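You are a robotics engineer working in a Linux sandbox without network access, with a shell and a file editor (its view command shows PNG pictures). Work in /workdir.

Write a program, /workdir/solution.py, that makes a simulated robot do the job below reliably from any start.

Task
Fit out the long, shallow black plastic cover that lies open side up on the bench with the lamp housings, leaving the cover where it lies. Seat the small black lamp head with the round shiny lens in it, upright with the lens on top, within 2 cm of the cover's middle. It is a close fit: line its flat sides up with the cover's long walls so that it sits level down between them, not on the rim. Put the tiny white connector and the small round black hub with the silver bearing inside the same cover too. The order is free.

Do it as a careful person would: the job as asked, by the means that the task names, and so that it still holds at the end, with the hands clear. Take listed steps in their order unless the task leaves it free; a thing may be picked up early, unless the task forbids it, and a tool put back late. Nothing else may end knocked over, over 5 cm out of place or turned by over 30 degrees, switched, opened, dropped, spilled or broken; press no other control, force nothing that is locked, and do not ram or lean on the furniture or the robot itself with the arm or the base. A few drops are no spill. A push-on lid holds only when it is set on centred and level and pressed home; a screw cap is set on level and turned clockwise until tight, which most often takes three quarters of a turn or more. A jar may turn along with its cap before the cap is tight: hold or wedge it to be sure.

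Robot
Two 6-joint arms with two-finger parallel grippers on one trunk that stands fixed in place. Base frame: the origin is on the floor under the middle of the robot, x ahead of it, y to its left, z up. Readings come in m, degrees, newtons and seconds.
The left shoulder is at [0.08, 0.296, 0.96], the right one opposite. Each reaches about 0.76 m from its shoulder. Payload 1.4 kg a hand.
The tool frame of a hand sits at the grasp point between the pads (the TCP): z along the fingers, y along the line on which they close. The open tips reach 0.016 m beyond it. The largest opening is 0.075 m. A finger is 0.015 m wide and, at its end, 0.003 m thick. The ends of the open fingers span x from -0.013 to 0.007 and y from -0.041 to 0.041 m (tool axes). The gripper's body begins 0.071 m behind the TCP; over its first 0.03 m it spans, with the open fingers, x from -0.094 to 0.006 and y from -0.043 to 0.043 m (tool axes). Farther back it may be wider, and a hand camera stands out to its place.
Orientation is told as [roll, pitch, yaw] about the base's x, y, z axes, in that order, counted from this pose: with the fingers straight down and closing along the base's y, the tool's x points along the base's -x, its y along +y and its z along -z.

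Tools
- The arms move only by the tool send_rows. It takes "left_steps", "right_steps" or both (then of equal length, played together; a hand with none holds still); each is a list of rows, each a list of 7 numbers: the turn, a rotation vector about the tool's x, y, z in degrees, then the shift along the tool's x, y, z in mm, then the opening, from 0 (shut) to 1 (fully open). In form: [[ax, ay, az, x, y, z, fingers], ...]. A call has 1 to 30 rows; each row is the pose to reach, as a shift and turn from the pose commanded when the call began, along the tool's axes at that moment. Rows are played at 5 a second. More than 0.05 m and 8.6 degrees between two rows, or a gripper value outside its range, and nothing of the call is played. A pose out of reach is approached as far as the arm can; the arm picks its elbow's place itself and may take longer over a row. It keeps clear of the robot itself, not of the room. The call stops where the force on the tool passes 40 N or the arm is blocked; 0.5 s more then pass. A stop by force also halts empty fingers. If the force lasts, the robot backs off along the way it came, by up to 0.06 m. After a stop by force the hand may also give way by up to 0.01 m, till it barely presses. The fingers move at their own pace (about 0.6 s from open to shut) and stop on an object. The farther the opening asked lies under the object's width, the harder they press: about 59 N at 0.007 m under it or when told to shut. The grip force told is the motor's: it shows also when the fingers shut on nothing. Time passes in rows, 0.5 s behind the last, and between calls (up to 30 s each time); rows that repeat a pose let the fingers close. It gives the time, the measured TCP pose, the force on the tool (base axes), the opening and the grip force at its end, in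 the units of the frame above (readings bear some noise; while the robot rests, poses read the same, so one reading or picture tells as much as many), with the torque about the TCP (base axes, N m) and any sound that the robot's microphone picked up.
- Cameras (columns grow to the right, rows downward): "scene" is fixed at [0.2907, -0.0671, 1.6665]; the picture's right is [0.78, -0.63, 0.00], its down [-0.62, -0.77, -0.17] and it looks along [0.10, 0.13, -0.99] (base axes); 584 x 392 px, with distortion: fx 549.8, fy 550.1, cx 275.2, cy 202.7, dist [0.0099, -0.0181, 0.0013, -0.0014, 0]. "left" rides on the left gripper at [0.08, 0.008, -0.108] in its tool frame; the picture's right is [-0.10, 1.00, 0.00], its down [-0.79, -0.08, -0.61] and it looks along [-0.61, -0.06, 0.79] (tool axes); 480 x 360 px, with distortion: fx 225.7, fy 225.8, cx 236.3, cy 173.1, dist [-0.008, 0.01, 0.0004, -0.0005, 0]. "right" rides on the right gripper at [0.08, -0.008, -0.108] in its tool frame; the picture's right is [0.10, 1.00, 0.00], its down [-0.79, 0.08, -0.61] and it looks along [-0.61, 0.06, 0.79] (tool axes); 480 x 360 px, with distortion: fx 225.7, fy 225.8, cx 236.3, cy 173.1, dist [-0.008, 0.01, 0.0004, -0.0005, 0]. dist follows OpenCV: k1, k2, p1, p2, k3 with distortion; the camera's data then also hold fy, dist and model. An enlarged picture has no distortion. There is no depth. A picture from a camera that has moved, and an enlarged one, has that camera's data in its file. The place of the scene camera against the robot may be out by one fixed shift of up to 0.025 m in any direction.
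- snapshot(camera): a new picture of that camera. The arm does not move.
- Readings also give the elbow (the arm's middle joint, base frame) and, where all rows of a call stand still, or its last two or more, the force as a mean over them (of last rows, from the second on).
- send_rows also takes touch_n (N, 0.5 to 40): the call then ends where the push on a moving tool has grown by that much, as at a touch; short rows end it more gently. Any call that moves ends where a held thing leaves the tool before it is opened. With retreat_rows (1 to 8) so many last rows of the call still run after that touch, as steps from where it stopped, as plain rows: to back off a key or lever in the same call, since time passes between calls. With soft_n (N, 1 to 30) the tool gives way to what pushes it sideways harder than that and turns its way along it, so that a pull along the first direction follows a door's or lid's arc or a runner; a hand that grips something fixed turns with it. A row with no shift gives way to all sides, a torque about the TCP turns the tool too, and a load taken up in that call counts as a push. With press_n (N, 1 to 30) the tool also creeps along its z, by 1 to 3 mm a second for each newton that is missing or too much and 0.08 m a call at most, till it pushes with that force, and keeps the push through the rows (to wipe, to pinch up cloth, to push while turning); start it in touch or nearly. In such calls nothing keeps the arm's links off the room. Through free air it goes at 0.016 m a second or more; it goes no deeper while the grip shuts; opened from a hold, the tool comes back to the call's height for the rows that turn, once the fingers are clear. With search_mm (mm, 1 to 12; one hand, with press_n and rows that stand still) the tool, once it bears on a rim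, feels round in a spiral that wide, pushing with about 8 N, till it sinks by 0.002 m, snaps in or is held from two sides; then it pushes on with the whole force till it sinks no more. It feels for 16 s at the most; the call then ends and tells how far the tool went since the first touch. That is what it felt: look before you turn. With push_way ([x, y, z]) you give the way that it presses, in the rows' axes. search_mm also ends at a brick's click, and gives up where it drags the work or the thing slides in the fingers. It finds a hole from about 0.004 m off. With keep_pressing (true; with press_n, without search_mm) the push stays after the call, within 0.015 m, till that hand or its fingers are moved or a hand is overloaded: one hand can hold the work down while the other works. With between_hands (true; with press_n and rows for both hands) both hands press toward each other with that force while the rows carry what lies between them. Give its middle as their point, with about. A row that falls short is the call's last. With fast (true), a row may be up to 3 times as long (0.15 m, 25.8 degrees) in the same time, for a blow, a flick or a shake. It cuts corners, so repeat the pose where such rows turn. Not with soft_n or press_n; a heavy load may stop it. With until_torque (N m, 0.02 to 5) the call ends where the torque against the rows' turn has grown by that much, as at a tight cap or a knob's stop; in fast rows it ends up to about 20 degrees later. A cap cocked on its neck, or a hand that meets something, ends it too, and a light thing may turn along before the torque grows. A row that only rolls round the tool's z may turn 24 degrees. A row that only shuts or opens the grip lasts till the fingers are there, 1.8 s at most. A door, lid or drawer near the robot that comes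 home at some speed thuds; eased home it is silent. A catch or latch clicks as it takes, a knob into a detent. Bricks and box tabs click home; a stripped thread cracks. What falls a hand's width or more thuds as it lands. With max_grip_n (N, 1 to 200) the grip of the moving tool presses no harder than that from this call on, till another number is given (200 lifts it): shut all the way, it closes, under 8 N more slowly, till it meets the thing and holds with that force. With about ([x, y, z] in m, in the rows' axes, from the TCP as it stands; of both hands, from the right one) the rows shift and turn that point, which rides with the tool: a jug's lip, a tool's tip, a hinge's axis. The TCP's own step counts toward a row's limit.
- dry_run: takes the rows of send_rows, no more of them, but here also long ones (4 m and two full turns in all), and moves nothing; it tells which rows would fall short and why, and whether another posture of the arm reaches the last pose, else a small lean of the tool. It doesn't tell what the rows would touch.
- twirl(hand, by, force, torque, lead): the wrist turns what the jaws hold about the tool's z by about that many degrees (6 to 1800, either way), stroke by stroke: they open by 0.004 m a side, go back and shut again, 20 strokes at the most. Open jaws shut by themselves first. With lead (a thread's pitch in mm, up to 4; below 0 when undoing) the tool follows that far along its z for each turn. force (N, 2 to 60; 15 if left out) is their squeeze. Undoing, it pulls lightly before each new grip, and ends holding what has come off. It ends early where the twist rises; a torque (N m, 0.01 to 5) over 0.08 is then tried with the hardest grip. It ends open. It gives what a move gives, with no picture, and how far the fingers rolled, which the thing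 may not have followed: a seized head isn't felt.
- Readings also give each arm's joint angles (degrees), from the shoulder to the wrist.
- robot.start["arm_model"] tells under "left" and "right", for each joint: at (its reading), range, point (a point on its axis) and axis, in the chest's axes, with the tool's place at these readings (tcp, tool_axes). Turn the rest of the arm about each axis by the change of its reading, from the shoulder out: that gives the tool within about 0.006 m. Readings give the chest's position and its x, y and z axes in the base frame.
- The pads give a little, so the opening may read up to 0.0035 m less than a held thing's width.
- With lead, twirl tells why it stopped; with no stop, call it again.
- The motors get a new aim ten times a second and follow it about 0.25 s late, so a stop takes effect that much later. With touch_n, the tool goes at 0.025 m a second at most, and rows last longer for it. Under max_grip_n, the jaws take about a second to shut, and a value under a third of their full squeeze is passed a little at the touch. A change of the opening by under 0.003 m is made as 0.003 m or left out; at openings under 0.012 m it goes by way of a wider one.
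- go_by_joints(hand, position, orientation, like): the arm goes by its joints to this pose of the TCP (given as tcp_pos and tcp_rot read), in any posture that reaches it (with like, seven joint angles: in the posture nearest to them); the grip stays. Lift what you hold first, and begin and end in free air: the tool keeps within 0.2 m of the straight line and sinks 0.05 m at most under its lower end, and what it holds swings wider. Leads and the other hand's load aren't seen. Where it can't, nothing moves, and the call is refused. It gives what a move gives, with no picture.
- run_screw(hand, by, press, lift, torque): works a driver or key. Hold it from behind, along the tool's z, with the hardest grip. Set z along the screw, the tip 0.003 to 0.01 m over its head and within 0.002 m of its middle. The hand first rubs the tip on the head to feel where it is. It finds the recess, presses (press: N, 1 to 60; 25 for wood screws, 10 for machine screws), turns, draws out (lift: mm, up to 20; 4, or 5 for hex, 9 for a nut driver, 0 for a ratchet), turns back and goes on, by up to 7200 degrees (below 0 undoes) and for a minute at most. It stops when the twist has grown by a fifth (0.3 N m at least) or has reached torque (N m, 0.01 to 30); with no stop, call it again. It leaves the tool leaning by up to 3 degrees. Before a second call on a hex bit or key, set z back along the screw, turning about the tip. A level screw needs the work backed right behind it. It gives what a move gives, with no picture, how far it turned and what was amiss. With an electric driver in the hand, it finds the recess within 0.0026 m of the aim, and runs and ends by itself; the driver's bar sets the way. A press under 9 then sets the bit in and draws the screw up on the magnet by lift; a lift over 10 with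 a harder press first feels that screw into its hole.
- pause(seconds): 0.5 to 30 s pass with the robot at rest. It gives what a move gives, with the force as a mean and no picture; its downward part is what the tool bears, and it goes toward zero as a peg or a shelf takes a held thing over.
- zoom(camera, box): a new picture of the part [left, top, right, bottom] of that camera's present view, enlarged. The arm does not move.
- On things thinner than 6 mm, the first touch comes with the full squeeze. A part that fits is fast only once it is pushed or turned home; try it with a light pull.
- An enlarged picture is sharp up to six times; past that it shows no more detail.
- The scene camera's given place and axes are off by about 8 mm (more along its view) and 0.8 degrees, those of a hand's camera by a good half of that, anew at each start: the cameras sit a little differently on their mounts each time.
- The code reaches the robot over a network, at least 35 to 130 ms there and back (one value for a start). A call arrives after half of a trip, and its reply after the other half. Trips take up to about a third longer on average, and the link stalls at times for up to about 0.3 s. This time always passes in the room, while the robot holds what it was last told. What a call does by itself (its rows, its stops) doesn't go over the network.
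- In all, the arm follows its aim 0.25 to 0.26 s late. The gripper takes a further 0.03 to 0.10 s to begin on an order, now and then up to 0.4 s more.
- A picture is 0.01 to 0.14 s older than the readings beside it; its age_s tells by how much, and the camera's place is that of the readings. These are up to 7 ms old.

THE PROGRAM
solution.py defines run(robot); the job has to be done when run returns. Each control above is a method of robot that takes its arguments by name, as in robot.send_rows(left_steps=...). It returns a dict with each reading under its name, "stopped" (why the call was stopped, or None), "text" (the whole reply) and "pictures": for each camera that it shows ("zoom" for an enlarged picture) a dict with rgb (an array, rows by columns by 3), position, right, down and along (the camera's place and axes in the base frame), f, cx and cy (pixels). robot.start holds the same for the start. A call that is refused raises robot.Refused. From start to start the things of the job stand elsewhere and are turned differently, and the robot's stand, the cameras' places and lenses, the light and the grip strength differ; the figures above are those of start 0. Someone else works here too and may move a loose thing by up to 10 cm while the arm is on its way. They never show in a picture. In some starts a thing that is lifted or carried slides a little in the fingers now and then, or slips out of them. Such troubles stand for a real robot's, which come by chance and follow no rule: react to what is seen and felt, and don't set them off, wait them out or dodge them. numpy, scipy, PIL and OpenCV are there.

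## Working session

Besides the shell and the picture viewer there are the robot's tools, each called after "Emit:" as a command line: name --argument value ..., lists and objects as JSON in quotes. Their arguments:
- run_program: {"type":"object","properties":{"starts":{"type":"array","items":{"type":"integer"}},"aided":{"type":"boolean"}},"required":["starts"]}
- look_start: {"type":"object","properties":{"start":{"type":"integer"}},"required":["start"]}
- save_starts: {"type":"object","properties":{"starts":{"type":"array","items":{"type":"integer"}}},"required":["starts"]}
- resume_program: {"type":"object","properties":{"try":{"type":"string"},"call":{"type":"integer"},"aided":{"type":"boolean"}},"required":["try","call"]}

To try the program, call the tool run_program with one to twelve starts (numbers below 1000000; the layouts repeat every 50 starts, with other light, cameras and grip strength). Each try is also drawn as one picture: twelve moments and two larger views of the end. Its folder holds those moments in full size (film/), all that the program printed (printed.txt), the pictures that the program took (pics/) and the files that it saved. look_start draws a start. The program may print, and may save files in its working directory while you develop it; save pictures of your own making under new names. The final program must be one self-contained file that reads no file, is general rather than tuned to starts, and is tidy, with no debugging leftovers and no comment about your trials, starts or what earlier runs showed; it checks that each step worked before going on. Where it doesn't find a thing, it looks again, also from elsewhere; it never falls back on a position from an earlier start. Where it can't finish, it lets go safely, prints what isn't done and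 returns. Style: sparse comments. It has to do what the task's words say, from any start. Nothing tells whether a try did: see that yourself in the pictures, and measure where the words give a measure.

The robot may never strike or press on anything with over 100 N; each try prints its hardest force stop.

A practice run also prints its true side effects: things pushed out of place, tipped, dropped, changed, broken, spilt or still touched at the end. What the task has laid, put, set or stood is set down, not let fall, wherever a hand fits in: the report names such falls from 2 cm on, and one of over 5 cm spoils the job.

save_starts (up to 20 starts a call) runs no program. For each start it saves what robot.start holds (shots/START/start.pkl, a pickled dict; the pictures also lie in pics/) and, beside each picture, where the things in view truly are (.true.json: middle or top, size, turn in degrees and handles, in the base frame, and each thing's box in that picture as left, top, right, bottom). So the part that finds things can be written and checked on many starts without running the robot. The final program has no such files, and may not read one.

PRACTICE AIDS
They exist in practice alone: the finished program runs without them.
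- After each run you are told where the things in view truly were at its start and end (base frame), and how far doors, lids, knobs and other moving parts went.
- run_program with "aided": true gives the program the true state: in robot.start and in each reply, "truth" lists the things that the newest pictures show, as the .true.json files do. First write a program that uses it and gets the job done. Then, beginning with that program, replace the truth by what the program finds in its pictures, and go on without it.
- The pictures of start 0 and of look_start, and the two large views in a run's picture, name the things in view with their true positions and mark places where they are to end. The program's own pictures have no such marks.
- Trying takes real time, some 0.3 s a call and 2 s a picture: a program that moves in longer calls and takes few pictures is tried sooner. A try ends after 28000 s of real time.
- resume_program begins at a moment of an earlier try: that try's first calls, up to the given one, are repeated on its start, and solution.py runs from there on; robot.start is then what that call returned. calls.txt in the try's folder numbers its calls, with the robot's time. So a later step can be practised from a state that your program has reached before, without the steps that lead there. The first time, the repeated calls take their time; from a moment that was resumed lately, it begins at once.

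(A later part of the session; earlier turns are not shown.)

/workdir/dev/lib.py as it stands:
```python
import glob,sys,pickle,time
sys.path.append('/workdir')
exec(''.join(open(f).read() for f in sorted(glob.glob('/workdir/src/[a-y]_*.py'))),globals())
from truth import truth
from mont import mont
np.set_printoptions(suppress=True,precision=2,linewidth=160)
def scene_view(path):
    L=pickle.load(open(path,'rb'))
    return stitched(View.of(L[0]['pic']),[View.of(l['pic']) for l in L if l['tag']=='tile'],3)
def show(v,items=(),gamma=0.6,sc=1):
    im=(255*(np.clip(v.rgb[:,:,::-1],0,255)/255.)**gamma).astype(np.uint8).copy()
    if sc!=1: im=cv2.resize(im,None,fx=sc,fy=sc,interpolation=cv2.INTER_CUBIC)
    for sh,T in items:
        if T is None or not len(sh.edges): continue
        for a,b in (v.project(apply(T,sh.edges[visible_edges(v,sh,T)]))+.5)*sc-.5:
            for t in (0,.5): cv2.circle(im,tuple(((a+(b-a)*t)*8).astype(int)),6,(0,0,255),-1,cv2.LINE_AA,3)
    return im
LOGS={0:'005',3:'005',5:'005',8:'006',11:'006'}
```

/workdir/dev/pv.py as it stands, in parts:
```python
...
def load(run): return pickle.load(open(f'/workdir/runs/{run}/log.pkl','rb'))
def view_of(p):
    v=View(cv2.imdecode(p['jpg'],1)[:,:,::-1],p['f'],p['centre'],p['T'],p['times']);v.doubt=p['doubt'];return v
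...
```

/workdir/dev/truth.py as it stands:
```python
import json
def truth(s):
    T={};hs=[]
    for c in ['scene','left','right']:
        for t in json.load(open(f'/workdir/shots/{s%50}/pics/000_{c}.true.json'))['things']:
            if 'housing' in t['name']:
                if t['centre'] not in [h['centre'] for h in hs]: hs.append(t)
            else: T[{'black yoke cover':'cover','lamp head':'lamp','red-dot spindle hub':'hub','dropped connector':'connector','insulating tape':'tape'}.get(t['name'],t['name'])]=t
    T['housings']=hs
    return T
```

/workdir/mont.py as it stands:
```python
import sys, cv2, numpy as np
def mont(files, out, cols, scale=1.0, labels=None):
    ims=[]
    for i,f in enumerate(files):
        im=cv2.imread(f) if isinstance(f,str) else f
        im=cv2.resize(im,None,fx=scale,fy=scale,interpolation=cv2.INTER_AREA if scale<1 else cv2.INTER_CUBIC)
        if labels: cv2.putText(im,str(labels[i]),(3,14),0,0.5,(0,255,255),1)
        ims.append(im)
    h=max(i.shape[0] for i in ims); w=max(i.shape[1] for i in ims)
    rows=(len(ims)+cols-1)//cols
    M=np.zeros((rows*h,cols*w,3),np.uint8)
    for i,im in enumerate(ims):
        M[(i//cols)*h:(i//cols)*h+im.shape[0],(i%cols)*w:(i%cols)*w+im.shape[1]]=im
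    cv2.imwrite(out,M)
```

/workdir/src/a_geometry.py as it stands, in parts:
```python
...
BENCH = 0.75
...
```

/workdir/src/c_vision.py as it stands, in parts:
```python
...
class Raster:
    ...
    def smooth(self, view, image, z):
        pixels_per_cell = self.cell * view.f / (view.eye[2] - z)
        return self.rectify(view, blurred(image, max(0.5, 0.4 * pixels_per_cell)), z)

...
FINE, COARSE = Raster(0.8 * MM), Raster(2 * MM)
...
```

```bash
cd /workdir; cat src/g_plan.py src/z_debug.py
```

```text
# ---------------------------------------------------------------- planning

Plan = namedtuple("Plan", "cost arm name hold onto spot via height")
LEANS = np.arange(5, 56, 5) * DEG
FINGERTIP = np.array([6, 0, 16]) * MM
HOVER, OVER_RIM, OVER_LAMP = 100 * MM, 38 * MM, 74 * MM
FOOTPRINTS = {"lamp": [(oblong(28, 28, 4), 56 * MM)], "hub": [(circle(20), 8 * MM), (circle(15), 29 * MM)],
              "connector": [(oblong(9, 6), 6 * MM)]}
# Spots in the cover: x, y and height in mm, and how much is against each.
SPOTS = {"hub": [(-44, 9, 13, 0), (-44, -9, 13, 0), (60, 0, 17, 6)],
         "connector": [(x, y, z, cost + 2 * (z > 3)) for x, y, cost in [(-49, -17, 0), (-49, 17, 0), (-81, -15, 1), (-81, 15, 1)]
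                       for z in (3, 13)] + [(60, 0, 17, 4)]}


def hand_balls(opening):
    """Balls (x, y, z, radius) in the tool frame that fill the fingers, the gripper and the camera."""
    finger = [(3, 1.5, 13, 2), (-6, 2, 12, 2), (2, 3, 0, 4), (-12, 3, 0, 4), (0, 5, -14, 6), (-22, 5, -14, 6),
              (-2, 8, -32, 9), (-40, 8, -32, 9), (-6, 12, -52, 13), (-35, 12, -52, 13), (-65, 12, -52, 13)]
    body = [(x, y, -92, 26) for x in (-20, -70) for y in (-40, 0, 40)]
    body += [(-44, 0, -130, 45), (-44, 0, -180, 62), (80, 0, -108, 22), (45, 0, -118, 20)]
    return np.array([(x, side * (y + opening / MM / 2), z, r) for x, y, z, r in finger for side in (-1, 1)] + body) * MM


def backed_off(arm, T, height):
    """Straight up until the fingers are clear, then also toward the shoulder."""
    azimuth, back = arm.azimuth_of(T), 0.5 * max(0.0, height - 45 * MM)
    return shifted(T, (-back * np.cos(azimuth), -back * np.sin(azimuth), height))


def grasp(name, T, heading, lean):
    heading, behind = heading - yaw_of(T), (6 * np.cos(lean) - 3.5 * np.sin(lean)) * MM
    tip = np.array([-behind * np.cos(heading), -behind * np.sin(heading), GRIPS[name].tips])
    return T @ tool_pose(tip, heading, lean) @ pose(position=-FINGERTIP)


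def crowding(gap):
    return np.inf if gap < 1 * MM else 2 * (3 * MM / gap) ** 2


class Planner:
    """Picks the hand, the grasp, the spot and the way for one part."""

    def __init__(self, scene, name):
        self.scene, self.name, self.grip = scene, name, GRIPS[name]
        cover = scene.things["cover"]
        walls = COARSE.outline(cover, oblong(99, 34, 20, 4)) & ~COARSE.outline(cover, oblong(96, 31, 17, 4))
        bosses = COARSE.outline(cover, circle(19, 60)) & ~COARSE.outline(cover, circle(16, 60))
        bosses |= COARSE.outline(cover, circle(4, -70))
        masks = [(walls, RIM), (bosses, RING), (COARSE.outline(cover, oblong(50, 0, x=-15)), RIB)]
        masks += [(grown(scene.housings.mask, 8), 0.21), (scene.bench.coloured, 21 * MM)]
        masks += [(COARSE.outline(T, outline), top + T[2, 3] - BENCH) for other, T in scene.things.items()
                  if other not in (name, "cover") for outline, top in FOOTPRINTS[other]]
        self.gaps = np.dstack([gaps_to(mask) for mask, _ in masks])
        self.tops = BENCH + np.array([top for _, top in masks])
        self.corners = np.insert(np.concatenate(SHAPES[name].solids), 3, 0, axis=1)

    def gap(self, balls, poses, with_cover=True):
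        points = np.array([apply(T, balls[:, :3]) for T in poses])
        across, above = COARSE.read(self.gaps, points), points[..., 2:] - self.tops
        gaps = np.where(across > 0, np.hypot(across, np.maximum(above, 0)), above)[..., 0 if with_cover else 3:].min(-1)
        gaps = np.where(balls[:, 3] > 15 * MM, np.minimum(gaps, points[..., 2] - BENCH), gaps)
        return (gaps - balls[:, 3]).min()

    def effort(self, arm, tool, opening):
        """The cost of bringing the hand to a pose and away from it."""
        way = [backed_off(arm, tool, height) for height in (0, 15 * MM, 45 * MM, HOVER)]
        hardest = arm.strain(tool)
        if hardest > 1.1:
            return np.inf
        way += [between(way[-1], arm.station(arm.azimuth_of(tool)), share) for share in (0.25, 0.5)]
        hardest = max(hardest, arm.strain(way[2]) - 0.2)
        camera = tool @ arm.mount
        rays = np.array([(u, v, 1) for u in np.linspace(-0.9, 0.9, 7) for v in (-0.7, -0.5, -0.3)]) @ camera[:3, :3].T
        ground = camera[:3, 3] + rays * (BENCH - camera[2, 3]) / np.minimum(rays[:, 2:], -0.01)
        blind = max(0.0, 1 - 2 * COARSE.read(self.scene.bench.usable, ground).mean())
        return 2 * hardest**2 + crowding(self.gap(hand_balls(opening), way)) + blind**2

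    def headings(self, arm, T, square):
        if square:
            return yaw_of(T) + np.arange(4) * np.pi / 2
        return arm.azimuth_of(T) + np.arange(-75, 76, 15) * DEG

    def pickup(self, arm, lean):
        """The best grasp with that lean, and its cost."""
        T, options = self.scene.things[self.name], []
        for k, heading in enumerate(self.headings(arm, T, self.name != "hub")):
            tool = grasp(self.name, T, heading, lean)
            cost = self.effort(arm, tool, self.grip.opening)
            if self.name == "connector":
                cost += 1.5 * (k % 2) + (lean / (25 * DEG)) ** 2
            options.append((cost, tool))
        return min(options, key=first)

    def seats(self):
        """Places in the cover, each with its cost."""
        scene = self.scene
        if self.name == "lamp":
            hub = scene.in_cover(scene.things["hub"])[0, 3] / MM if scene.is_done("hub") else -44
            spots = [(np.clip((hub + 60) / 2, 0, 11) if hub < 0 else 0, 0, RIB / MM, 0)]
        else:
            spots = SPOTS[self.name]
        if self.name == "hub" and scene.is_done("connector"):
            # The hub is not to lie on the connector.
            beneath = scene.in_cover(scene.things["connector"])[:2, 3] / MM
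            spots = [(x, y, z, cost + 4 * (np.hypot(*beneath - (x, y)) < 20)) for x, y, z, cost in spots]
        return [(cost, scene.things["cover"] @ upright(x * MM, y * MM, 0, z * MM)) for x, y, z, cost in spots]

    def stopovers(self, arms):
        """Free places on the mat from which the cover is easier to reach."""
        inland, found = shrunk(self.scene.bench.mat, 20), []
        for x in np.arange(0.34, 0.56, 0.03):
            for y in np.arange(-0.12, 0.2, 0.03):
                T = upright(x, y, 0)
                if COARSE.read(inland, T[:3, 3]) and distance(T, self.scene.things[self.name]) > 0.06:
                    hard = sum(arm.strain(grasp(self.name, T, arm.azimuth_of(T), 30 * DEG)) ** 2 for arm in arms)
                    near = crowding((self.gap(self.corners, [T]) - 15 * MM) / 5)
                    found.append((np.inf if self.scene.is_inside(T) else hard + near + distance(T, self.scene.things["cover"]), T))
        return sorted(found, key=first)[:6]

    def landings(self, arm, lean, places, hold_of):
        for cost, T in places:
            for heading in self.headings(arm, T, self.name == "lamp"):
                tool = grasp(self.name, T, heading, lean)
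                effort = self.effort(arm, tool, self.grip.release)
                if np.isfinite(effort):
                    snug = self.gap(self.corners, [tool @ hold_of], with_cover=self.name == "connector") + 3 * MM
                    yield cost + effort + crowding(snug), tool

    def way(self, arm, start, end, hold):
        """The cheapest way of carrying the part: its cost, a pose on the way, and the height."""
        sideways = np.cross(end[:3, 3] - start[:3, 3], (0, 0, 1)) / (distance(start, end) + 1e-6)
        balls, options = hand_balls(self.grip.width), []
        for height in (OVER_RIM, OVER_LAMP):
            ends = [raised(T, BENCH + height - (T @ inverse(hold))[2, 3]) for T in (start, end)]
            for share, offset in [(0.5, 0)] + [(s, o) for s in (0.2, 0.5, 0.8) for o in (-0.12, -0.06, 0.06, 0.12)]:
                via = shifted(between(*ends, share), offset * sideways)
                tools = list(steps_along([ends[0], via, ends[1]], 20 * MM, 15 * DEG))
                loads = [T @ inverse(hold) for T in tools]
                gap = min(self.gap(balls, tools), self.gap(self.corners, loads))
                off_mat = 1 - COARSE.read(self.scene.bench.mat, [T[:3, 3] for T in loads]).mean()
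                cost = crowding(gap / 2) + arm.strain(via) ** 2 + 3 * abs(offset) + 3 * off_mat + 2.5 * (height > OVER_RIM)
                options.append((cost, via @ inverse(hold), height))
        return min(options, key=first)

    def best(self, arms, places, onto):
        thing, pairs = self.scene.things[self.name], []
        for arm in arms:
            pickups = [self.pickup(arm, lean) for lean in LEANS]
            for lean, pickup in zip(LEANS, pickups):
                # Only the connector need not stay level on its way.
                effort, start = min(pickups, key=first) if self.name == "connector" else pickup
                if np.isfinite(effort):
                    ends = sorted(self.landings(arm, lean, places, inverse(start) @ thing), key=first)
                    pairs += [(effort + cost + ((lean / DEG - 22) / 22) ** 2, arm, start, end) for cost, end in ends[:2]]
        plans = []
        for cost, arm, start, end in sorted(pairs, key=first)[:6]:
            if not plans or cost < min(plan.cost for plan in plans) - 0.4:
                hold = inverse(thing) @ start
                toil, via, height = self.way(arm, start, end, hold)
                spot = end @ inverse(hold)
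                plans.append(Plan(cost + toil, arm, self.name, hold, onto, self.scene.in_cover(spot) if onto else spot, via, height))
        return min((plan for plan in plans if np.isfinite(plan.cost)), key=lambda plan: plan.cost, default=None)


def next_plan(scene, arms, names, relayed):
    """The first part that is easy to bring in; else the least hard step, perhaps only a stopover."""
    plans = []
    for name in names:
        planner = Planner(scene, name)
        options = [(planner.best(arms, planner.seats(), "cover"), 0)]
        if name not in relayed and (options[0][0] is None or options[0][0].cost > 5):
            options.append((planner.best(arms, planner.stopovers(arms), None), 3))
        # Once it is seated, the lamp head is in the way of the other parts.
        early = 8 * (name == "lamp" and len(names) > 1)
        plans += [(plan.cost + extra + early, plan) for plan, extra in options if plan]
        if plans and min(cost for cost, _ in plans) < 7:
            break
    return min(plans, key=first, default=(0, None))[1]




# ================================================================ DEBUG (not in the final program)
import pickle, time, traceback
np.set_printoptions(suppress=True, precision=1, linewidth=200)
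_LOG = open("log.txt", "w"); _PICS = []; _STATE = {"t": 0, "truth": {}}
_NAMES = {'black yoke cover': 'cover', 'lamp head': 'lamp', 'red-dot spindle hub': 'hub', 'dropped connector': 'connector', 'insulating tape': 'tape'}
def log(*a):
    _LOG.write("%6.1f " % _STATE["t"] + " ".join(str(x) for x in a) + "\n"); _LOG.flush()
def ps(T):
    return "%s r%s" % (T[:3, 3] * 1000 - [0, 0, 750], Rotation.from_matrix(T[:3, :3]).as_euler("xyz", degrees=True))
def ts(T):
    return "%s r%s" % (T[:3, 3] * 1000 - [0, 0, 750], np.degrees(angles_of(T)))
def _keep(view, items, label):
    im = (255 * (np.clip(view.rgb[:, :, ::-1], 0, 255) / 255.) ** 0.7).astype(np.uint8).copy()
    _PICS.append(dict(label=label, jpg=cv2.imencode(".jpg", np.clip(view.rgb[:, :, ::-1], 0, 255).astype(np.uint8), [1, 95])[1], f=view.f, centre=view.centre, T=view.T, doubt=view.doubt, times=view.times, items=items))
    return len(_PICS) - 1
class _Robot:
    def __init__(s, r): s._r = r
    def __getattr__(s, n):
        f = getattr(s._r, n)
        if not callable(f) or n == "Refused": return f
        def g(**k):
            r = f(**k)
            _STATE["t"] = r.get("t", _STATE["t"]); _STATE["last"] = r; _STATE["calls"] = _STATE.get("calls", 0) + 1
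            for t in r.get("truth", []) or []:
                if t["name"] in _NAMES: _STATE["truth"][_NAMES[t["name"]]] = t
            if r.get("stopped"): log("STOPPED", r["stopped"])
            if r.get("sound") or r.get("sounds"): log("SOUND", r.get("sound"), r.get("sounds"))
            return r
        return g
def _tr(name):
    t = _STATE["truth"].get(name)
    if t is None: return ""
    c = _STATE["truth"].get("cover"); rel = ""
    if c and name != "cover":
        p = apply(inverse(upright(*c["centre"][:2], c["yaw"] * DEG)), t["centre"]) * 1000
        if abs(p[0]) < 110 and abs(p[1]) < 45: rel = " rel %s" % p
    return "| true %s yaw %s tilt %s z %s%s" % (np.array(t["centre"][:2]) * 1000, t["yaw"], t["tilt"], np.array(t["foot_top_z"]) * 1000 - 750, rel)
def _wrap(owner, name, after):
    f = owner[name] if isinstance(owner, dict) else getattr(owner, name)
    def g(*a, **k):
        r = f(*a, **k); after(r, *a, **k); return r
    if isinstance(owner, dict): owner[name] = g
    else: setattr(owner, name, g)
def _after_fit(r, view, name, T, cov, others=()):
    if _STATE.get("finding"):
        _STATE["finding"].append(round(float(r[1]), 2)); return
    k = _keep(view, [(name, T, r[0], cov)], "%s %.2f" % (name, r[1])) if view.times == 1 else -1
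    if k >= 0: _PICS[k]["others"] = [(sh.solids, W) for sh, W in others]
    log("   fit #%d %s %.2f %s moved %s %s" % (k, name, r[1], ps(r[0]), (r[0][:3, 3] - T[:3, 3]) * 1000, _tr(name)))
_wrap(globals(), "fit", _after_fit)
_find = Scene.find
def _dfind(s, view, name, *a, **k):
    _STATE["finding"] = [0]; _find(s, view, name, *a, **k); r = s.things.get(name)
    log("  find", name, sorted(_STATE["finding"])[::-1][:7], None if r is None else ps(r), _tr(name)); _STATE["finding"] = None
    return r
Scene.find = _dfind
_wrap(globals(), "mosaic", lambda r, *a: log("mosaic #%d" % _keep(r, [], "mosaic")))
_locate = locate
def locate(view, bench, hidden):
    before = view.T; ok = _locate(view, bench, hidden)
    k = -1 if ok else _keep(view, [], "locate failed")
    log("  locate", ok, k, "shift", (view.T[:3, 3] - before[:3, 3]) * 1000, "turn", np.degrees(turn_between(before, view.T)), "sd", np.sqrt(np.diag(view.doubt)) / [DEG, DEG, DEG, MM, MM, MM])
    return ok
def _after_follow(r, arm, path, *a, **k):
    log(" move #%d" % _STATE["calls"], arm.hand[0], ts(path[-1]), "miss", (arm.pose[:3, 3] - path[-1][:3, 3]) * 1000, np.degrees(turn_between(path[-1], arm.pose)), "open %.1f" % (arm.opening * 1000), "F", _STATE["last"].get(arm.hand + "_wrist_force"))
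_wrap(Arm, "follow", _after_follow)
_wrap(Arm, "trim", lambda r, arm, p, sh: log(" trim", sh * 1000))
_wrap(Arm, "set_jaws", lambda r, arm, o, **k: log(" jaws", o, arm.opening, _STATE["last"].get(arm.hand + "_finger_force")))
_wrap(Arm, "calibrate", lambda r, arm: log("calibrate", arm.hand, r, arm.mount[:3, 3] * 1000))
_wrap(Errand, "sink", lambda r, *a: log(" sink short %.1f" % (r * 1000)))
_wrap(Errand, "let_go", lambda r, e: log("LETGO", e.name, ps(raised(e.scene.in_cover(e.scene.things[e.name]), 0.75)), _tr(e.name)))
_wrap(Errand, "check_load", lambda r, e, *a, **k: log("   grip", e.arm.grip[:3, 3] * 1000, "in cover", ps(raised(e.scene.in_cover(e.arm.pose @ e.arm.grip), 0.75))))
def _after_survey(r, s):
    log("survey", {n: bool(s.is_done(n)) for n in PARTS}, "rise", s.camera_rise)
    for n, T in s.things.items(): log("   ", n, ps(T), ps(raised(s.in_cover(T), 0.75)) if "cover" in s.things else "", _tr(n))
_wrap(Scene, "survey", _after_survey)
def _after_plan(p, scene, arms, *a):
    if p is None: return log("NO PLAN")
    G = scene.things[p.name] @ p.hold
    log("PLAN", p.name, p.arm.hand, "cost %.1f" % p.cost, ts(G), p.onto, p.spot[:3, 3] * 1000, "height", p.height, "via", p.via[:2, 3])
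    _STATE.setdefault("maps", []).append(dict(things=dict(scene.things), housings=np.packbits(scene.housings.mask), mat=np.packbits(scene.bench.mat), usable=np.packbits(scene.bench.usable), coloured=np.packbits(scene.bench.coloured)))
_wrap(globals(), "next_plan", _after_plan)
_print = print
def print(*a):
    log("PRINT", *a); _print("%.0f" % _STATE["t"], *a)
_run = run
def run(robot):
    t0 = time.time()
    try:
        _run(_Robot(robot))
    except Exception:
        log(traceback.format_exc()); _print(traceback.format_exc()[-600:])
    finally:
        for n in ("cover",) + PARTS: log("END", n, _tr(n))
        log("real", time.time() - t0, "calls", _STATE.get("calls"))
        pickle.dump(dict(pics=_PICS, maps=_STATE.get("maps")), open("log.pkl", "wb"))
```

```bash
cd /workdir; cat src/h_job.py
```

```text
# ---------------------------------------------------------------- the job

TO_WALL = 7 * MM
# The height from which a part may be let go in the cover.
LOW_ENOUGH = {"connector": 16 * MM, "hub": 20 * MM, "lamp": 17 * MM}


class Errand:
    """One part taken by one hand to one place."""

    def __init__(self, scene, plan):
        self.scene, self.plan, self.arm, self.name = scene, plan, plan.arm, plan.name
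        self.grip, self.surveyed, self.origin = GRIPS[plan.name], dict(scene.things), None

    def look(self, landmark=None):
        """Corrects the hand's pose, the load's seat in it and the landmark's place from one picture."""
        view = self.arm.look(self.scene.bench, self.scene.shapes())
        if landmark:
            leeway = spread(yaw=0.3, across=0.6) if landmark == "cover" else self.scene.leeway(landmark)
            if not any(self.sight(view, landmark, self.surveyed[landmark], leeway * k) for k in (1, 6)):
                raise Setback(f"the {landmark} is not where it was")
        if self.arm.load:
            self.check_load(view, spread(across=1, height=4), gain=0.12)

    def sight(self, view, name, T, leeway):
        both = leeway + recentred(view.doubt, T[:3, 3] - view.eye)
        near = view if name == "cover" else close_up(self.arm.robot, self.arm.hand, view, SHAPES[name], T, 20 * MM)
        seen, score = fit(near, name, T, both, self.arm.in_the_way() + self.scene.shapes(but=name))
        if score < CONVINCING[name]:
            return False
        # The surprise is shared between the thing and the camera, by how unsure each was.
        surprise = np.r_[turn_between(T, seen), seen[:3, 3] - T[:3, 3]]
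        self.scene.things[name] = nudged(T, leeway @ np.linalg.solve(both, surprise))
        view.T = self.scene.things[name] @ inverse(seen) @ view.T
        self.arm.correct(view.T @ inverse(self.arm.mount))
        return True

    def check_load(self, view, sliding, gain):
        """Follows the load where it has clearly slid in the fingers."""
        arm, T = self.arm, self.arm.pose @ self.arm.grip
        near = close_up(arm.robot, arm.hand, view, SHAPES[self.name], T, 12 * MM)
        (_, still), (seen, slid) = (fit(near, self.name, T, cov, arm.in_the_way()[:1])
                                    for cov in (spread(across=0.4, height=0.4), sliding))
        if slid > max(still + gain, CONVINCING[self.name] + 0.1):
            arm.grip = inverse(arm.pose) @ seen

    @property
    def point(self):
        """The point of the hand that has to get to the goal: the load's foot, or else the fingertips."""
        return self.arm.grip[:3, 3] if self.arm.load else FINGERTIP

    def miss(self, goal):
        return apply(goal(), self.point) - apply(self.arm.pose, self.point)

    def steer(self, goal, landmark, within, above=4 * MM):
        """Moves to a goal that each look may change, until the hand is there or a little above."""
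        for attempt in range(7):
            miss, askew = self.miss(goal), np.linalg.norm(turn_between(goal(), self.arm.pose))
            aside, patience = np.hypot(*miss[:2]), 1 + attempt / 6
            if aside > 6 * MM or askew > 2.5 * DEG or not -above * patience < miss[2] < 4 * MM * patience:
                self.arm.follow([goal()], free=attempt == 0)
            elif aside > within * patience:
                self.arm.trim(self.point, miss)
            else:
                return
            self.look(landmark)
        raise Setback(f"the {self.arm.hand} hand does not get to its place")

    def sink(self, goal, landmark):
        """Lowers the hand to a goal at which it rests on something. Tells how far above it stays."""
        for push in (1.5 * MM, 4 * MM):
            self.arm.follow([shifted(self.arm.pose, self.miss(goal) - (0, 0, push))], GENTLE, free=False)
            self.look(landmark)
            if self.miss(goal)[2] > -1.5 * MM:
                break
        return -self.miss(goal)[2]

    def pick_up(self):
        arm, name, things = self.arm, self.name, self.scene.things

        def goal(height=0.0):
            return lambda: backed_off(arm, things[name] @ self.plan.hold, height)

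        arm.swing_to(arm.azimuth_of(goal()()))
        lengthwise = name == "connector" and abs(self.plan.hold[0, 1]) > 0.7
        opening = self.grip.opening + 7 * MM * lengthwise
        arm.set_jaws(opening)
        self.look()
        arm.follow([goal(HOVER)()], BRISK)
        self.look(name)
        self.steer(goal(HEIGHT[name] - self.grip.tips + 15 * MM), name, 2.5 * MM, above=10 * MM)
        if self.grip.tips:
            self.steer(goal(), name, 2 * MM)
        else:
            self.steer(goal(5 * MM), name, 1.2 * MM, above=3 * MM)
            if self.sink(goal(), name) > 4.5 * MM:
                raise Setback(f"the fingers do not get down to the {name}")
            arm.relax()
            # Fingers that shut fast would flick it away.
            for force in (2, 6):
                arm.set_jaws(0, max_grip_n=force)
        arm.set_jaws(0, max_grip_n=self.grip.force)
        if arm.opening > opening - 5 * MM:
            arm.set_jaws(opening)
            raise Setback(f"the fingers do not shut on the {name}")
        # The closing fingers square and centre the part.
        self.origin = things.pop(name)
        arm.load, arm.grip = name, pose(self.plan.hold[:3, :3].T, (inverse(arm.pose) @ self.origin)[:3, 3] * (1, 0, 1))
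        arm.check_grip()
        self.check_load(arm.look(self.scene.bench, self.scene.shapes()), spread(across=2.5, height=0.5), gain=0.04)

    def carry(self, start, end):
        """Lifts the load clear and brings it over the end, watching it on the way."""
        path = [raised(T, BENCH + self.plan.height - T[2, 3]) for T in (start, self.plan.via, end)]
        for T in [path[0], *steps_along(path, 90 * MM, 45 * DEG)]:
            self.arm.follow([T @ inverse(self.arm.grip)])
            self.look()

    def bringing(self, spot, shift=(0, 0, 0)):
        """The goal of the hand that has its load at a spot."""
        return lambda: shifted(spot(), shift) @ inverse(self.arm.grip)

    def set_on_bench(self, T):
        self.steer(self.bringing(lambda: T, (0, 0, 15 * MM)), None, 4 * MM, above=15 * MM)
        self.sink(self.bringing(lambda: T), None)

    def set_in_cover(self):
        def spot():
            return self.scene.things["cover"] @ self.plan.spot

        def height():
            return (self.arm.pose @ self.arm.grip)[2, 3] - BENCH

        self.look("cover")
        for _ in range(3):
            self.steer(self.bringing(spot, (0, 0, RIM + 10 * MM - self.plan.spot[2, 3])), "cover", 1.2 * MM, above=10 * MM)
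            inside = self.bringing(spot, (0, 0, RING - self.plan.spot[2, 3]))
            self.arm.follow([shifted(self.arm.pose, self.miss(inside))], GENTLE, free=False)
            self.look("cover")
            goal = self.bringing(spot)
            if self.name == "lamp" and height() < RIM - 1.5 * MM:
                # On the narrow rib the lamp head stays level only against a long wall.
                across = self.scene.things["cover"][:3, 1]
                goal = self.bringing(spot, across * -np.sign(self.miss(goal) @ across) * TO_WALL)
            self.adjust(goal)
            self.sink(goal, "cover")
            if height() < max(LOW_ENOUGH[self.name], self.plan.spot[2, 3] + 3 * MM):
                if self.name == "lamp":
                    self.adjust(goal)
                return
        raise Setback(f"the {self.name} does not go down into its place")

    def adjust(self, goal):
        if np.hypot(*self.miss(goal)[:2]) > 1.5 * MM:
            self.arm.trim(self.point, self.miss(goal))
            self.look("cover")

    def let_go(self):
        arm = self.arm
        self.scene.things[self.name] = arm.pose @ arm.grip
        arm.load = None
        arm.relax()
        arm.set_jaws(self.grip.release)

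    def run(self):
        plan = self.plan
        self.pick_up()
        if plan.onto:
            self.carry(self.origin, self.scene.things[plan.onto] @ plan.spot)
            self.set_in_cover()
        else:
            self.carry(self.origin, plan.spot)
            self.set_on_bench(plan.spot)
        self.let_go()

    def give_up(self):
        """Takes a part that is still in the hand back to where it came from, or at least sets it down."""
        arm = self.arm
        with noting_trouble(arm.robot):
            if arm.load:
                self.carry(arm.pose @ arm.grip, self.origin)
                self.set_on_bench(self.origin)
                self.let_go()
        with noting_trouble(arm.robot):
            if arm.load:
                here = arm.pose @ arm.grip
                self.sink(self.bringing(lambda: here, (0, 0, BENCH - here[2, 3])), None)
        if arm.load:
            self.let_go()

    def withdraw(self):
        arm, things = self.arm, self.scene.things
        for _ in range(3):
            with noting_trouble(arm.robot):
                if arm.pose[2, 3] < BENCH + 0.1:
                    arm.follow([backed_off(arm, arm.pose, height) for height in (45 * MM, 70 * MM)])
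                    if self.name in things and self.origin is not None:
                        view = arm.look(self.scene.bench, self.scene.shapes())
                        T = things[self.name]
                        if self.name == "connector" and self.scene.is_inside(T):
                            T = raised(T, BENCH + FLOOR - T[2, 3])
                        self.sight(view, self.name, T, NEARLY[self.name] + spread(tilt=12, across=3, height=3))
                return arm.park()


@contextmanager
def noting_trouble(robot):
    try:
        yield
    except (Setback, robot.Refused) as trouble:
        print(trouble)


class Job:
    def __init__(self, robot):
        self.robot, self.scene, self.arms = robot, Scene(robot), [Arm(robot, hand) for hand in SIDE]
        self.relayed = set()

    def left_to_do(self):
        return [name for name in PARTS if not self.scene.is_done(name)]

    def look_round(self, azimuths):
        """Sees the housings, and whatever the scene camera missed, from above the bench."""
        scene = self.scene
        for arm in self.arms:
            for azimuth in azimuths:
                arm.swing_to(azimuth * DEG * -SIDE[arm.hand])
                view = arm.look(scene.bench, scene.shapes())
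                scene.housings.add(view, scene.bench, arm.hidden_in(view, scene.shapes()))
                if scene.missing():
                    sharp = mosaic(self.robot, arm.hand, 2)
                    sharp.T = view.T
                    for name in scene.missing():
                        scene.find(sharp, name, arm.in_the_way())
            arm.park()

    def prepare(self):
        for arm in self.arms:
            arm.park()
            arm.calibrate()
        self.scene.survey()
        self.look_round((10, 40))

    def take_step(self):
        if self.scene.missing():
            self.look_round((-15, 10, 35, 55))
        names = [name for name in self.left_to_do() if name in self.scene.things]
        plan = next_plan(self.scene, self.arms, names, self.relayed) if "cover" in self.scene.things else None
        if plan is None:
            return False
        errand = Errand(self.scene, plan)
        with noting_trouble(self.robot):
            errand.run()
            if not plan.onto:
                self.relayed.add(plan.name)
        errand.give_up()
        errand.withdraw()
        self.scene.survey()
        return True


def run(robot):
    job = Job(robot)
    with noting_trouble(robot):
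        job.prepare()
        for _ in range(12):
            if not job.left_to_do() or not job.take_step():
                break
    print("not done: " + ", ".join(job.left_to_do()) if job.left_to_do() else "done")
```

```bash
cd /workdir; cat dev/lg.sh dev/sm.sh; cat dev/pv.py; ls runs/016_start0; dev/lg.sh 016_start0 60 125 'locate' | cut -c1-220
```

```text
#!/bin/bash
# usage: lg.sh run t0 t1 [grep -v pattern]
awk -v a=$2 -v b=$3 '$1>=a && $1<=b' /workdir/runs/$1/log.txt | grep -v "${4:-locate True}" | sed 's/  */ /g; s/\[ /[/g; s/ \]/]/g; s/connector/con/' | cut -c1-190
#!/bin/bash
# summary of runs: sm.sh 016
for d in /workdir/runs/$1_start*; do echo "== $(basename $d)"; grep -h "PLAN\|PRINT\|LETGO\|STOPPED\|SOUND\|END\|real\|Error" $d/log.txt | sed 's/  */ /g; s/\[ /[/g; s/ \]/]/g; s/connector/con/' | awk '/PLAN/{print $1,$2,$3,$4,$6,$10,$11,$12,$13,$14,$15,$16,$18; next} /END cover/{next} {print}' | sed 's/| true \[[^]]*\]//' | cut -c1-150; done
from lib import *
def load(run): return pickle.load(open(f'/workdir/runs/{run}/log.pkl','rb'))
def view_of(p):
    v=View(cv2.imdecode(p['jpg'],1)[:,:,::-1],p['f'],p['centre'],p['T'],p['times']);v.doubt=p['doubt'];return v
def draw(p,sc=1,gamma=.6):
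    v=view_of(p);items=[]
    for name,T0,T,cov in p['items']:
        items.append((light_outline(v,SHAPES[name].solids[0],T) if name=='connector' else SHAPES[name],T))
    return show(v,items,gamma,sc*480/v.size[0])
if __name__=='__main__':
    P=load(sys.argv[1])['pics'];ix=[int(a) for a in sys.argv[2:]]
    sc=1 if len(ix)>2 else 1.8
    mont([draw(P[i],sc) for i in ix],'/workdir/v/m1.png',min(len(ix),3),1,['%d %s'%(i,P[i]['label']) for i in ix])
calls.txt
film
film.png
log.pkl
log.txt
pics
printed.txt
solution.py
 70.0 move #39 r [251.2 -68.8 270.] r[0. -25. 50.4] miss [-1.7 -0.4 -0.] [-0.1 0.2 -0.3] open 75.0 F [-1.5, -4.2, -2.7]
 72.0 jaws 0.024 0.0244 0.0
 76.0 move #42 r [315.9 9.5 116.5] r[0. -5. 117.4] miss [-0.5 -1.8 1.6] [0.2 -0.1 -0.3] open 24.4 F [-1.9, -4.1, -1.5]
 76.0 fit #1 con 0.67 [332.9 32.2 0.1] r[-0. -0. 117.7] moved [-0. 0.6 0.1] | true [316. 40.] yaw 118.0 tilt 0 z [0. 6.]
 78.8 move #45 r [333.4 31.2 37.5] r[0. -5. 117.7] miss [0.8 -0.3 -0.4] [-0.1 -0.1 0.1] open 24.4 F [-4.6, -4.8, 1.3]
 78.8 fit #2 con 0.77 [332.8 32. 0.4] r[0. -0. 117.7] moved [-0.2 0.4 0.4] | true [316. 40.] yaw 118.0 tilt 0 z [0. 6.]
 80.7 move #48 r [333.3 31. 21.8] r[0. -5. 117.7] miss [0.3 -0.6 -0.3] [-0.1 -0. 0.2] open 24.4 F [-1.7, -0.9, 2.0]
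 80.7 fit #3 con 0.77 [333.1 31.5 0.6] r[0. -0. 118.] moved [0.2 -0.1 0.6] | true [316. 40.] yaw 118.0 tilt 0 z [0. 6.]
 82.5 move #51 r [333.6 30.5 15.4] r[0.1 -5. 118.1] miss [-0.6 -0.5 2.1] [-0.2 0.1 -0.1] open 24.2 F [-1.8, -1.8, 3.1]
 82.5 fit #4 con 0.80 [333. 31.6 0.3] r[-0. -0. 118.1] moved [0. 0. 0.3] | true [316. 40.] yaw 118.0 tilt 0 z [0. 6.]
 82.5 sink short 1.0
 86.7 jaws 0 0.011 6.6
 88.3 jaws 0 0.011 6.6
 89.9 jaws 0 0.011 6.7
 89.9 fit #5 con 0.70 [333.2 32.2 0.8] r[0.1 -0.1 117.9] moved [-0.7 0.3 0.9] | true [316. 40.] yaw 117.0 tilt 1 z [1. 7.]
 89.9 fit #6 con 0.70 [332.6 32.7 0.3] r[0.1 -0.1 117.9] moved [-1.3 0.9 0.4] | true [316. 40.] yaw 117.0 tilt 1 z [1. 7.]
 89.9 grip [0.9 0. 19.2] in cover [229.5 197.3 -0.1] r[0.1 -0.1 -15.4]
 91.9 move #60 r [333.3 31. 57.2] r[0. -5. 118.1] miss [0.1 1.4 2.9] [0.1 -0. -0.2] open 11.0 F [0.8, -0.5, -1.8]
 91.9 fit #7 con 0.63 [332.8 32.7 41.9] r[-0.1 0. 117.9] moved [-0.9 0.4 1.] | true [316. 41.] yaw 117.0 tilt 1 z [42. 48.]
 91.9 fit #8 con 0.66 [333.5 31.2 44.] r[-0.1 0. 117.9] moved [-0.1 -1. 3.] | true [316. 41.] yaw 117.0 tilt 1 z [42. 48.]
 91.9 grip [0.9 0. 19.2] in cover [230. 197.2 41.] r[-0.1 0. -15.5]
 94.6 move #63 r [343.1 -41. 57.2] r[-2.7 -7.4 93.9] miss [0.1 1.7 2.3] [0.5 -0.1 0.3] open 11.0 F [-0.6, 0.6, -0.6]
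 94.6 fit #9 con 0.63 [344.5 -38.6 43.] r[-2.4 -4.2 94.2] moved [-0.6 0.3 0.5] | true [327. -31.] yaw 94.0 tilt 6 z [41. 49.]
 94.6 fit #10 con 0.64 [344.6 -40. 44.3] r[-2.4 -4.2 94.2] moved [-0.6 -1.1 1.8] | true [327. -31.] yaw 94.0 tilt 6 z [41. 49.]
 94.6 grip [0.9 0. 19.2] in cover [170.4 237.7 42.5] r[-2.4 -4.2 -39.2]
 97.3 move #66 r [400.2 -48.2 56.9] r[-4.4 -11.9 62.4] miss [1. 2.1 0.3] [0.1 0.1 0.1] open 11.0 F [-1.3, -0.3, 0.6]
 97.3 fit #11 con 0.62 [403.7 -45.4 39.7] r[-3.1 -7.6 62.2] moved [-0.3 0.8 0.6] | true [385. -38.] yaw 62.0 tilt 10 z [36. 46.]
 97.3 fit #12 con 0.63 [403.6 -45.5 40.2] r[-3.1 -7.6 62.2] moved [-0.4 0.8 1.1] | true [385. -38.] yaw 62.0 tilt 10 z [36. 46.]
 97.3 grip [0.9 0. 19.2] in cover [124.6 199.9 39.1] r[-3.1 -7.6 -71.1]
 100.1 move #69 r [457.5 -54.5 56.7] r[-3.5 -16.5 30.4] miss [0.8 1.7 0.6] [0.2 -0.2 0.1] open 11.0 F [-1.1, 0.1, 0.0]
 100.1 fit #13 con 0.56 [459.4 -53. 38.6] r[-2.1 -13.3 30.] moved [-0.1 0.3 -0.2] | true [442. -44.] yaw 29.0 tilt 15 z [33. 44.]
 100.1 fit #14 con 0.58 [460.8 -52.1 37.2] r[-2.1 -13.3 30.] moved [1.3 1.2 -1.6] | true [442. -44.] yaw 29.0 tilt 15 z [33. 44.]
 100.1 grip [0.9 0. 19.2] in cover [81.4 164.4 38.8] r[-2.1 -13.3 -103.4]
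 103.3 STOPPED stopped in row 7 (right hand): the held thing left the tool; the commanded pose is now the measured one
 103.3 PRINT the con is not in the hand
 105.3 move #73 r [503.5 -65.6 128.3] r[0.4 -20.1 -2.2] miss [-2.4 -1.1 -3.3] [-0.2 0.3 0.1] open 0.0 F [3.7, 2.1, -1.3]
 111.0 move #74 r [272.1 -512.1 270.] r[-0. -25. -45.] miss [0.6 0.8 0.] [0.3 0.3 -0.3] open 0.0 F [-0.8, 2.4, -2.3]
 111.8 mosaic #15
 111.8 fit #-1 cover 0.75 [634.9 0.4 0.] r[0. 0. 133.4] moved [0. 0. 0.] | true [616. 8.] yaw 133.0 tilt 0 z [0. 22.]
 111.8 fit #-1 lamp 0.67 [414.9 55.2 0.] r[0. 0. 81.4] moved [-0.1 -0.2 0.] | true [399. 64.] yaw -99.0 tilt 0 z [0. 56.]
 111.8 fit #-1 hub 0.62 [503. 147.4 0.] r[0. 0. 0.] moved [-0.3 -0.2 0.] | true [489. 156.] yaw 139.0 tilt 0 z [0. 22.]
 111.8 find con [0.7, 0.7, 0.69, 0.69, 0.68, 0.35, 0.35] [502.9 -54.7 0.] r[0. 0. 8.6] | true [484. -47.] yaw 6.0 tilt 0 z [0. 6.]
 111.8 survey {'con': False, 'hub': False, 'lamp': False} rise 0.00739350175054676
 111.8 cover [634.9 0.4 0.] r[0. 0. 133.4] [0. 0. 0.] r[0. 0. -0.] | true [616. 8.] yaw 133.0 tilt 0 z [0. 22.]
 111.8 lamp [414.9 55.2 0.] r[0. 0. 81.4] [190.9 122.4 0.] r[0. 0. -52.] | true [399. 64.] yaw -99.0 tilt 0 z [0. 56.]
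 111.8 hub [503. 147.4 0.] r[0. 0. 0.] [197.5 -5. 0.] r[0. 0. -133.4] | true [489. 156.] yaw 139.0 tilt 0 z [0. 22.]
 111.8 con [502.9 -54.7 0.] r[0. 0. 8.6] [50.6 133.9 0.] r[0. 0. -124.8] | true [484. -47.] yaw 6.0 tilt 0 z [0. 6.]
 111.8 PLAN con right cost 0.8 [499.7 -55.2 17.] r[0. -15. 8.6] None [370.4 -59.9 750.4] height 0.038 via [0.4 -0.1]
 124.7 move #86 r [322.1 -154.1 270.] r[0. -25. 29.1] miss [-1.3 -2.8 -1.] [0.1 0.2 -0.1] open 0.0 F [-2.3, -2.1, -2.5]
```

```bash
cd /workdir; dev/lg.sh 016_start0 0 70 'locate' | cut -c1-200; dev/sm.sh 016 | sed -n '1,/016_start13/p' | cut -c1-140
```

```text
 4.2 move #1 l [272.1 512.1 270.] r[0. -25. 45.] miss [-1.3 0.9 -5.9] [-0.5 0.6 0.] open 75.0 F [-2.9, -3.8, -4.3]
 7.2 jaws 0.0 0.0 45.4
 9.3 jaws 0.0375 0.0381 0.1
 11.2 jaws 0.075 0.075 0.2
 11.2 calibrate left 0.7348366963977365 [74.6 7.5 -109.6]
 17.6 move #9 r [272.1 -512.1 270.] r[-0. -25. -45.] miss [-0.8 0. -4.9] [0.3 0.4 0.1] open 75.0 F [-1.6, 2.5, -2.1]
 20.6 jaws 0.0 0.0 45.3
 22.7 jaws 0.0375 0.0381 0.0
 24.8 jaws 0.075 0.075 0.0
 24.8 calibrate right 0.8467955830211115 [84.7 -7.7 -106.2]
 24.8 mosaic #0
 24.8 find cover [0.74, 0.58, 0.48, 0.41, 0.25, 0.2, 0] [634.9 0.4 -7.4] r[0. 0. 133.3] | true [616. 8.] yaw 133.0 tilt 0 z [0. 22.]
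 24.8 fit #-1 cover 0.74 [634.9 0.4 0.] r[0. 0. 133.4] moved [-0. 0. 0.] | true [616. 8.] yaw 133.0 tilt 0 z [0. 22.]
 24.8 find lamp [0.66, 0.65, 0.65, 0.35, 0.33, 0.33, 0.32] [415. 55.4 0.] r[0. 0. 80.4] | true [399. 64.] yaw -99.0 tilt 0 z [0. 56.]
 24.8 find hub [0.62, 0.43, 0.32, 0] [503.3 147.6 0.] r[0. 0. 0.] | true [489. 156.] yaw 139.0 tilt 0 z [0. 22.]
 24.8 find con [0.69, 0.69, 0.69, 0.61, 0.6, 0.44, 0.35] [332.9 31.6 0.] r[0. 0. 117.4] | true [316. 40.] yaw 118.0 tilt 0 z [0. 6.]
 24.8 survey {'con': False, 'hub': False, 'lamp': False} rise 0.00739350175054676
 24.8 cover [634.9 0.4 0.] r[0. 0. 133.4] [0. 0. 0.] r[0. 0. 0.] | true [616. 8.] yaw 133.0 tilt 0 z [0. 22.]
 24.8 lamp [415. 55.4 0.] r[0. 0. 80.4] [191. 122.2 0.] r[0. 0. -52.9] | true [399. 64.] yaw -99.0 tilt 0 z [0. 56.]
 24.8 hub [503.3 147.6 0.] r[0. 0. 0.] [197.4 -5.3 0.] r[0. 0. -133.4] | true [489. 156.] yaw 139.0 tilt 0 z [0. 22.]
 24.8 con [332.9 31.6 0.] r[0. 0. 117.4] [230. 198.2 0.] r[0. 0. -15.9] | true [316. 40.] yaw 118.0 tilt 0 z [0. 6.]
 36.0 move #27 l [355.4 247.9 270.] r[0. -25. -10.] miss [-2.3 -0.7 -2.4] [0. 0.6 0.1] open 75.0 F [-3.4, 0.9, -2.6]
 38.9 move #29 l [289.8 107.2 270.] r[0. -25. -40.] miss [-0.2 0.1 0.9] [0.2 0.6 -0.1] open 75.0 F [-0.1, 2.7, -0.9]
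 44.4 move #31 l [272.1 512.1 270.] r[0. -25. 45.] miss [0.4 0.4 0.2] [0.3 -0.1 0.2] open 75.0 F [-0.9, -2.5, -2.6]
 48.6 move #33 r [355.4 -247.9 270.] r[-0. -25. 10.] miss [-2.4 0.5 -2.9] [0. 0.8 0.5] open 75.0 F [-0.2, -0.4, 0.1]
 52.0 move #35 r [289.8 -107.2 270.] r[0. -25. 40.] miss [-1.4 0.4 -0.3] [-0.2 0.3 0.1] open 75.0 F [-2.1, -1.7, -2.0]
 57.5 move #37 r [272.1 -512.1 270.] r[-0. -25. -45.] miss [0.1 -1. -2.9] [0.2 0.2 -0.1] open 75.0 F [-1.0, 3.3, -1.5]
 58.3 PLAN con right cost 0.6 [333.4 30.6 16.5] r[0. -5. 117.4] None [521. -60. 751.5] height 0.038 via [0.3 -0.]
 70.0 move #39 r [251.2 -68.8 270.] r[0. -25. 50.4] miss [-1.7 -0.4 -0.] [-0.1 0.2 -0.3] open 75.0 F [-1.5, -4.2, -2.7]
== 016_start0
58.3 PLAN con right 0.6 r[0. -5. 117.4] None [521. -60. 751.5] 0.038
 103.3 STOPPED stopped in row 7 (right hand): the held thing left the tool; the commanded pose is now the measured one
 103.3 PRINT the con is not in the hand
111.8 PLAN con right 0.8 r[0. -15. 8.6] None [370.4 -59.9 750.4] 0.038
 164.3 LETGO con [137.7 235.7 -2.] r[-0.5 -4.9 -125.1]  yaw -3.0 tilt 0 z [-750. -744.]
214.7 PLAN hub right 3.0 r[0. -45. 15.3] cover [-44. 9. 13.] 0.038
 262.9 LETGO hub [-45.1 8.8 13.5] r[-0.1 -0.2 -124.9]  yaw 147.0 tilt 18 z [2. 38.] rel [-45.1 14.7 20.]
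273.1 PLAN lamp left 1.9 r[0. -45. -8.9] cover [5.8 0. 13.] 0.038
 290.0 PRINT the lamp is not where it was
299.4 PLAN lamp left 1.9 r[0. -45. -9.2] cover [6.4 0. 13.] 0.038
 318.5 PRINT the lamp is not where it was
328.1 PLAN lamp left 1.9 r[0. -45. -9.] cover [6.9 -0. 13.] 0.038
 345.2 PRINT the lamp is not where it was
354.8 PLAN lamp left 1.9 r[0. -45. -7.9] cover [6.8 0. 13.] 0.038
 373.2 PRINT the lamp is not where it was
382.9 PLAN lamp left 2.0 r[0. -45. -8.4] cover [6.9 0. 13.] 0.038
 406.0 STOPPED stopped in row 4 (left hand): the held thing left the tool; the commanded pose is now the measured one
 406.0 PRINT the lamp is not in the hand
414.4 PLAN lamp left 1.9 r[0. -45. -14.3] cover [6.8 0. 13.] 0.038
 433.3 PRINT the lamp is not where it was
442.8 PLAN lamp left 1.9 r[0. -45. -14.] cover [7. -0. 13.] 0.038
 510.7 PRINT the lamp does not go down into its place
 532.3 LETGO lamp [184.5 119.1 6.9] r[-2.1 0. -57.7]  yaw -105.0 tilt 0 z [0. 56.]
541.7 PLAN lamp left 2.1 r[0. -50. -15.] cover [5. -0. 13.] 0.038
 588.3 LETGO lamp [2.5 4. 13.2] r[-0.8 0.3 -90.7]  yaw -137.0 tilt 2 z [12. 70.] rel [1.3 4.3 41.]
 598.1 PRINT done
 598.1 END con  yaw -3.0 tilt 0 z [-750. -744.]
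 598.1 END hub  yaw 147.0 tilt 17 z [2. 38.] rel [-49.3 14.6 20.]
 598.1 END lamp  yaw -137.0 tilt 2 z [12. 70.] rel [1.3 4.3 41.]
 598.1 real 732.4909088611603 calls 597
== 016_start13
```

View /workdir/runs/016_start0/film.png

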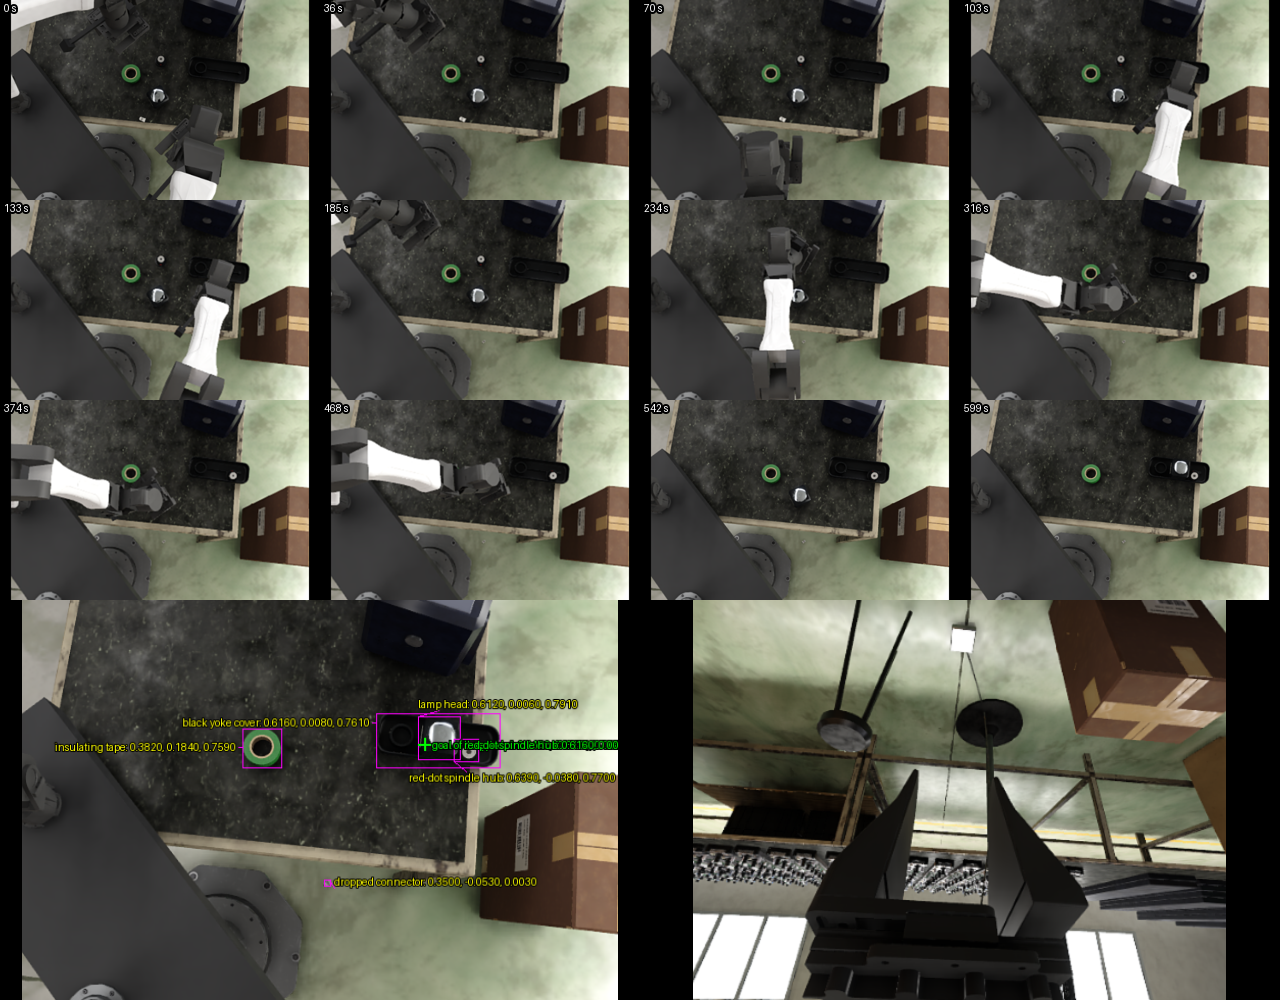

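```bash
cd /workdir/dev; cat lib.py; cat > pm.py <<'E'
from pv import *
def unp(a): return np.unpackbits(a)[:COARSE.size[0]*COARSE.size[1]].reshape(COARSE.size[::-1])>0
ims=[];labs=[]
for a in sys.argv[1:]:
    run,k=a.split(':');L=load(run);m=L['maps'][int(k)]
    v=view_of([p for p in L['pics'] if p['label']=='mosaic'][0])
    im=(255*(COARSE.smooth(v,v.rgb,BENCH)[:,:,::-1].clip(0,255)/255)**.6).astype(np.uint8).copy()
    for key,c in(('mat',(0,0,255)),('usable',(0,255,0)),('housings',(255,0,0))):
        cs,_=cv2.findContours(unp(m[key]).astype(np.uint8),cv2.RETR_LIST,cv2.CHAIN_APPROX_NONE);cv2.drawContours(im,cs,-1,c,1)
    ims.append(im[80:520]);labs.append(a)
mont(ims,'/workdir/v/m1.png',min(4,len(ims)),1,labs)
E
python pm.py 016_start0:0 016_start0:1 016_start4:0 016_start4:1
```

```text
import glob,sys,pickle,time
sys.path.append('/workdir')
exec(''.join(open(f).read() for f in sorted(glob.glob('/workdir/src/[a-y]_*.py'))),globals())
from truth import truth
from mont import mont
np.set_printoptions(suppress=True,precision=2,linewidth=160)
def scene_view(path):
    L=pickle.load(open(path,'rb'))
    return stitched(View.of(L[0]['pic']),[View.of(l['pic']) for l in L if l['tag']=='tile'],3)
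def show(v,items=(),gamma=0.6,sc=1):
    im=(255*(np.clip(v.rgb[:,:,::-1],0,255)/255.)**gamma).astype(np.uint8).copy()
    if sc!=1: im=cv2.resize(im,None,fx=sc,fy=sc,interpolation=cv2.INTER_CUBIC)
    for sh,T in items:
        if T is None or not len(sh.edges): continue
        for a,b in (v.project(apply(T,sh.edges[visible_edges(v,sh,T)]))+.5)*sc-.5:
            for t in (0,.5): cv2.circle(im,tuple(((a+(b-a)*t)*8).astype(int)),6,(0,0,255),-1,cv2.LINE_AA,3)
    return im
LOGS={0:'005',3:'005',5:'005',8:'006',11:'006'}
```

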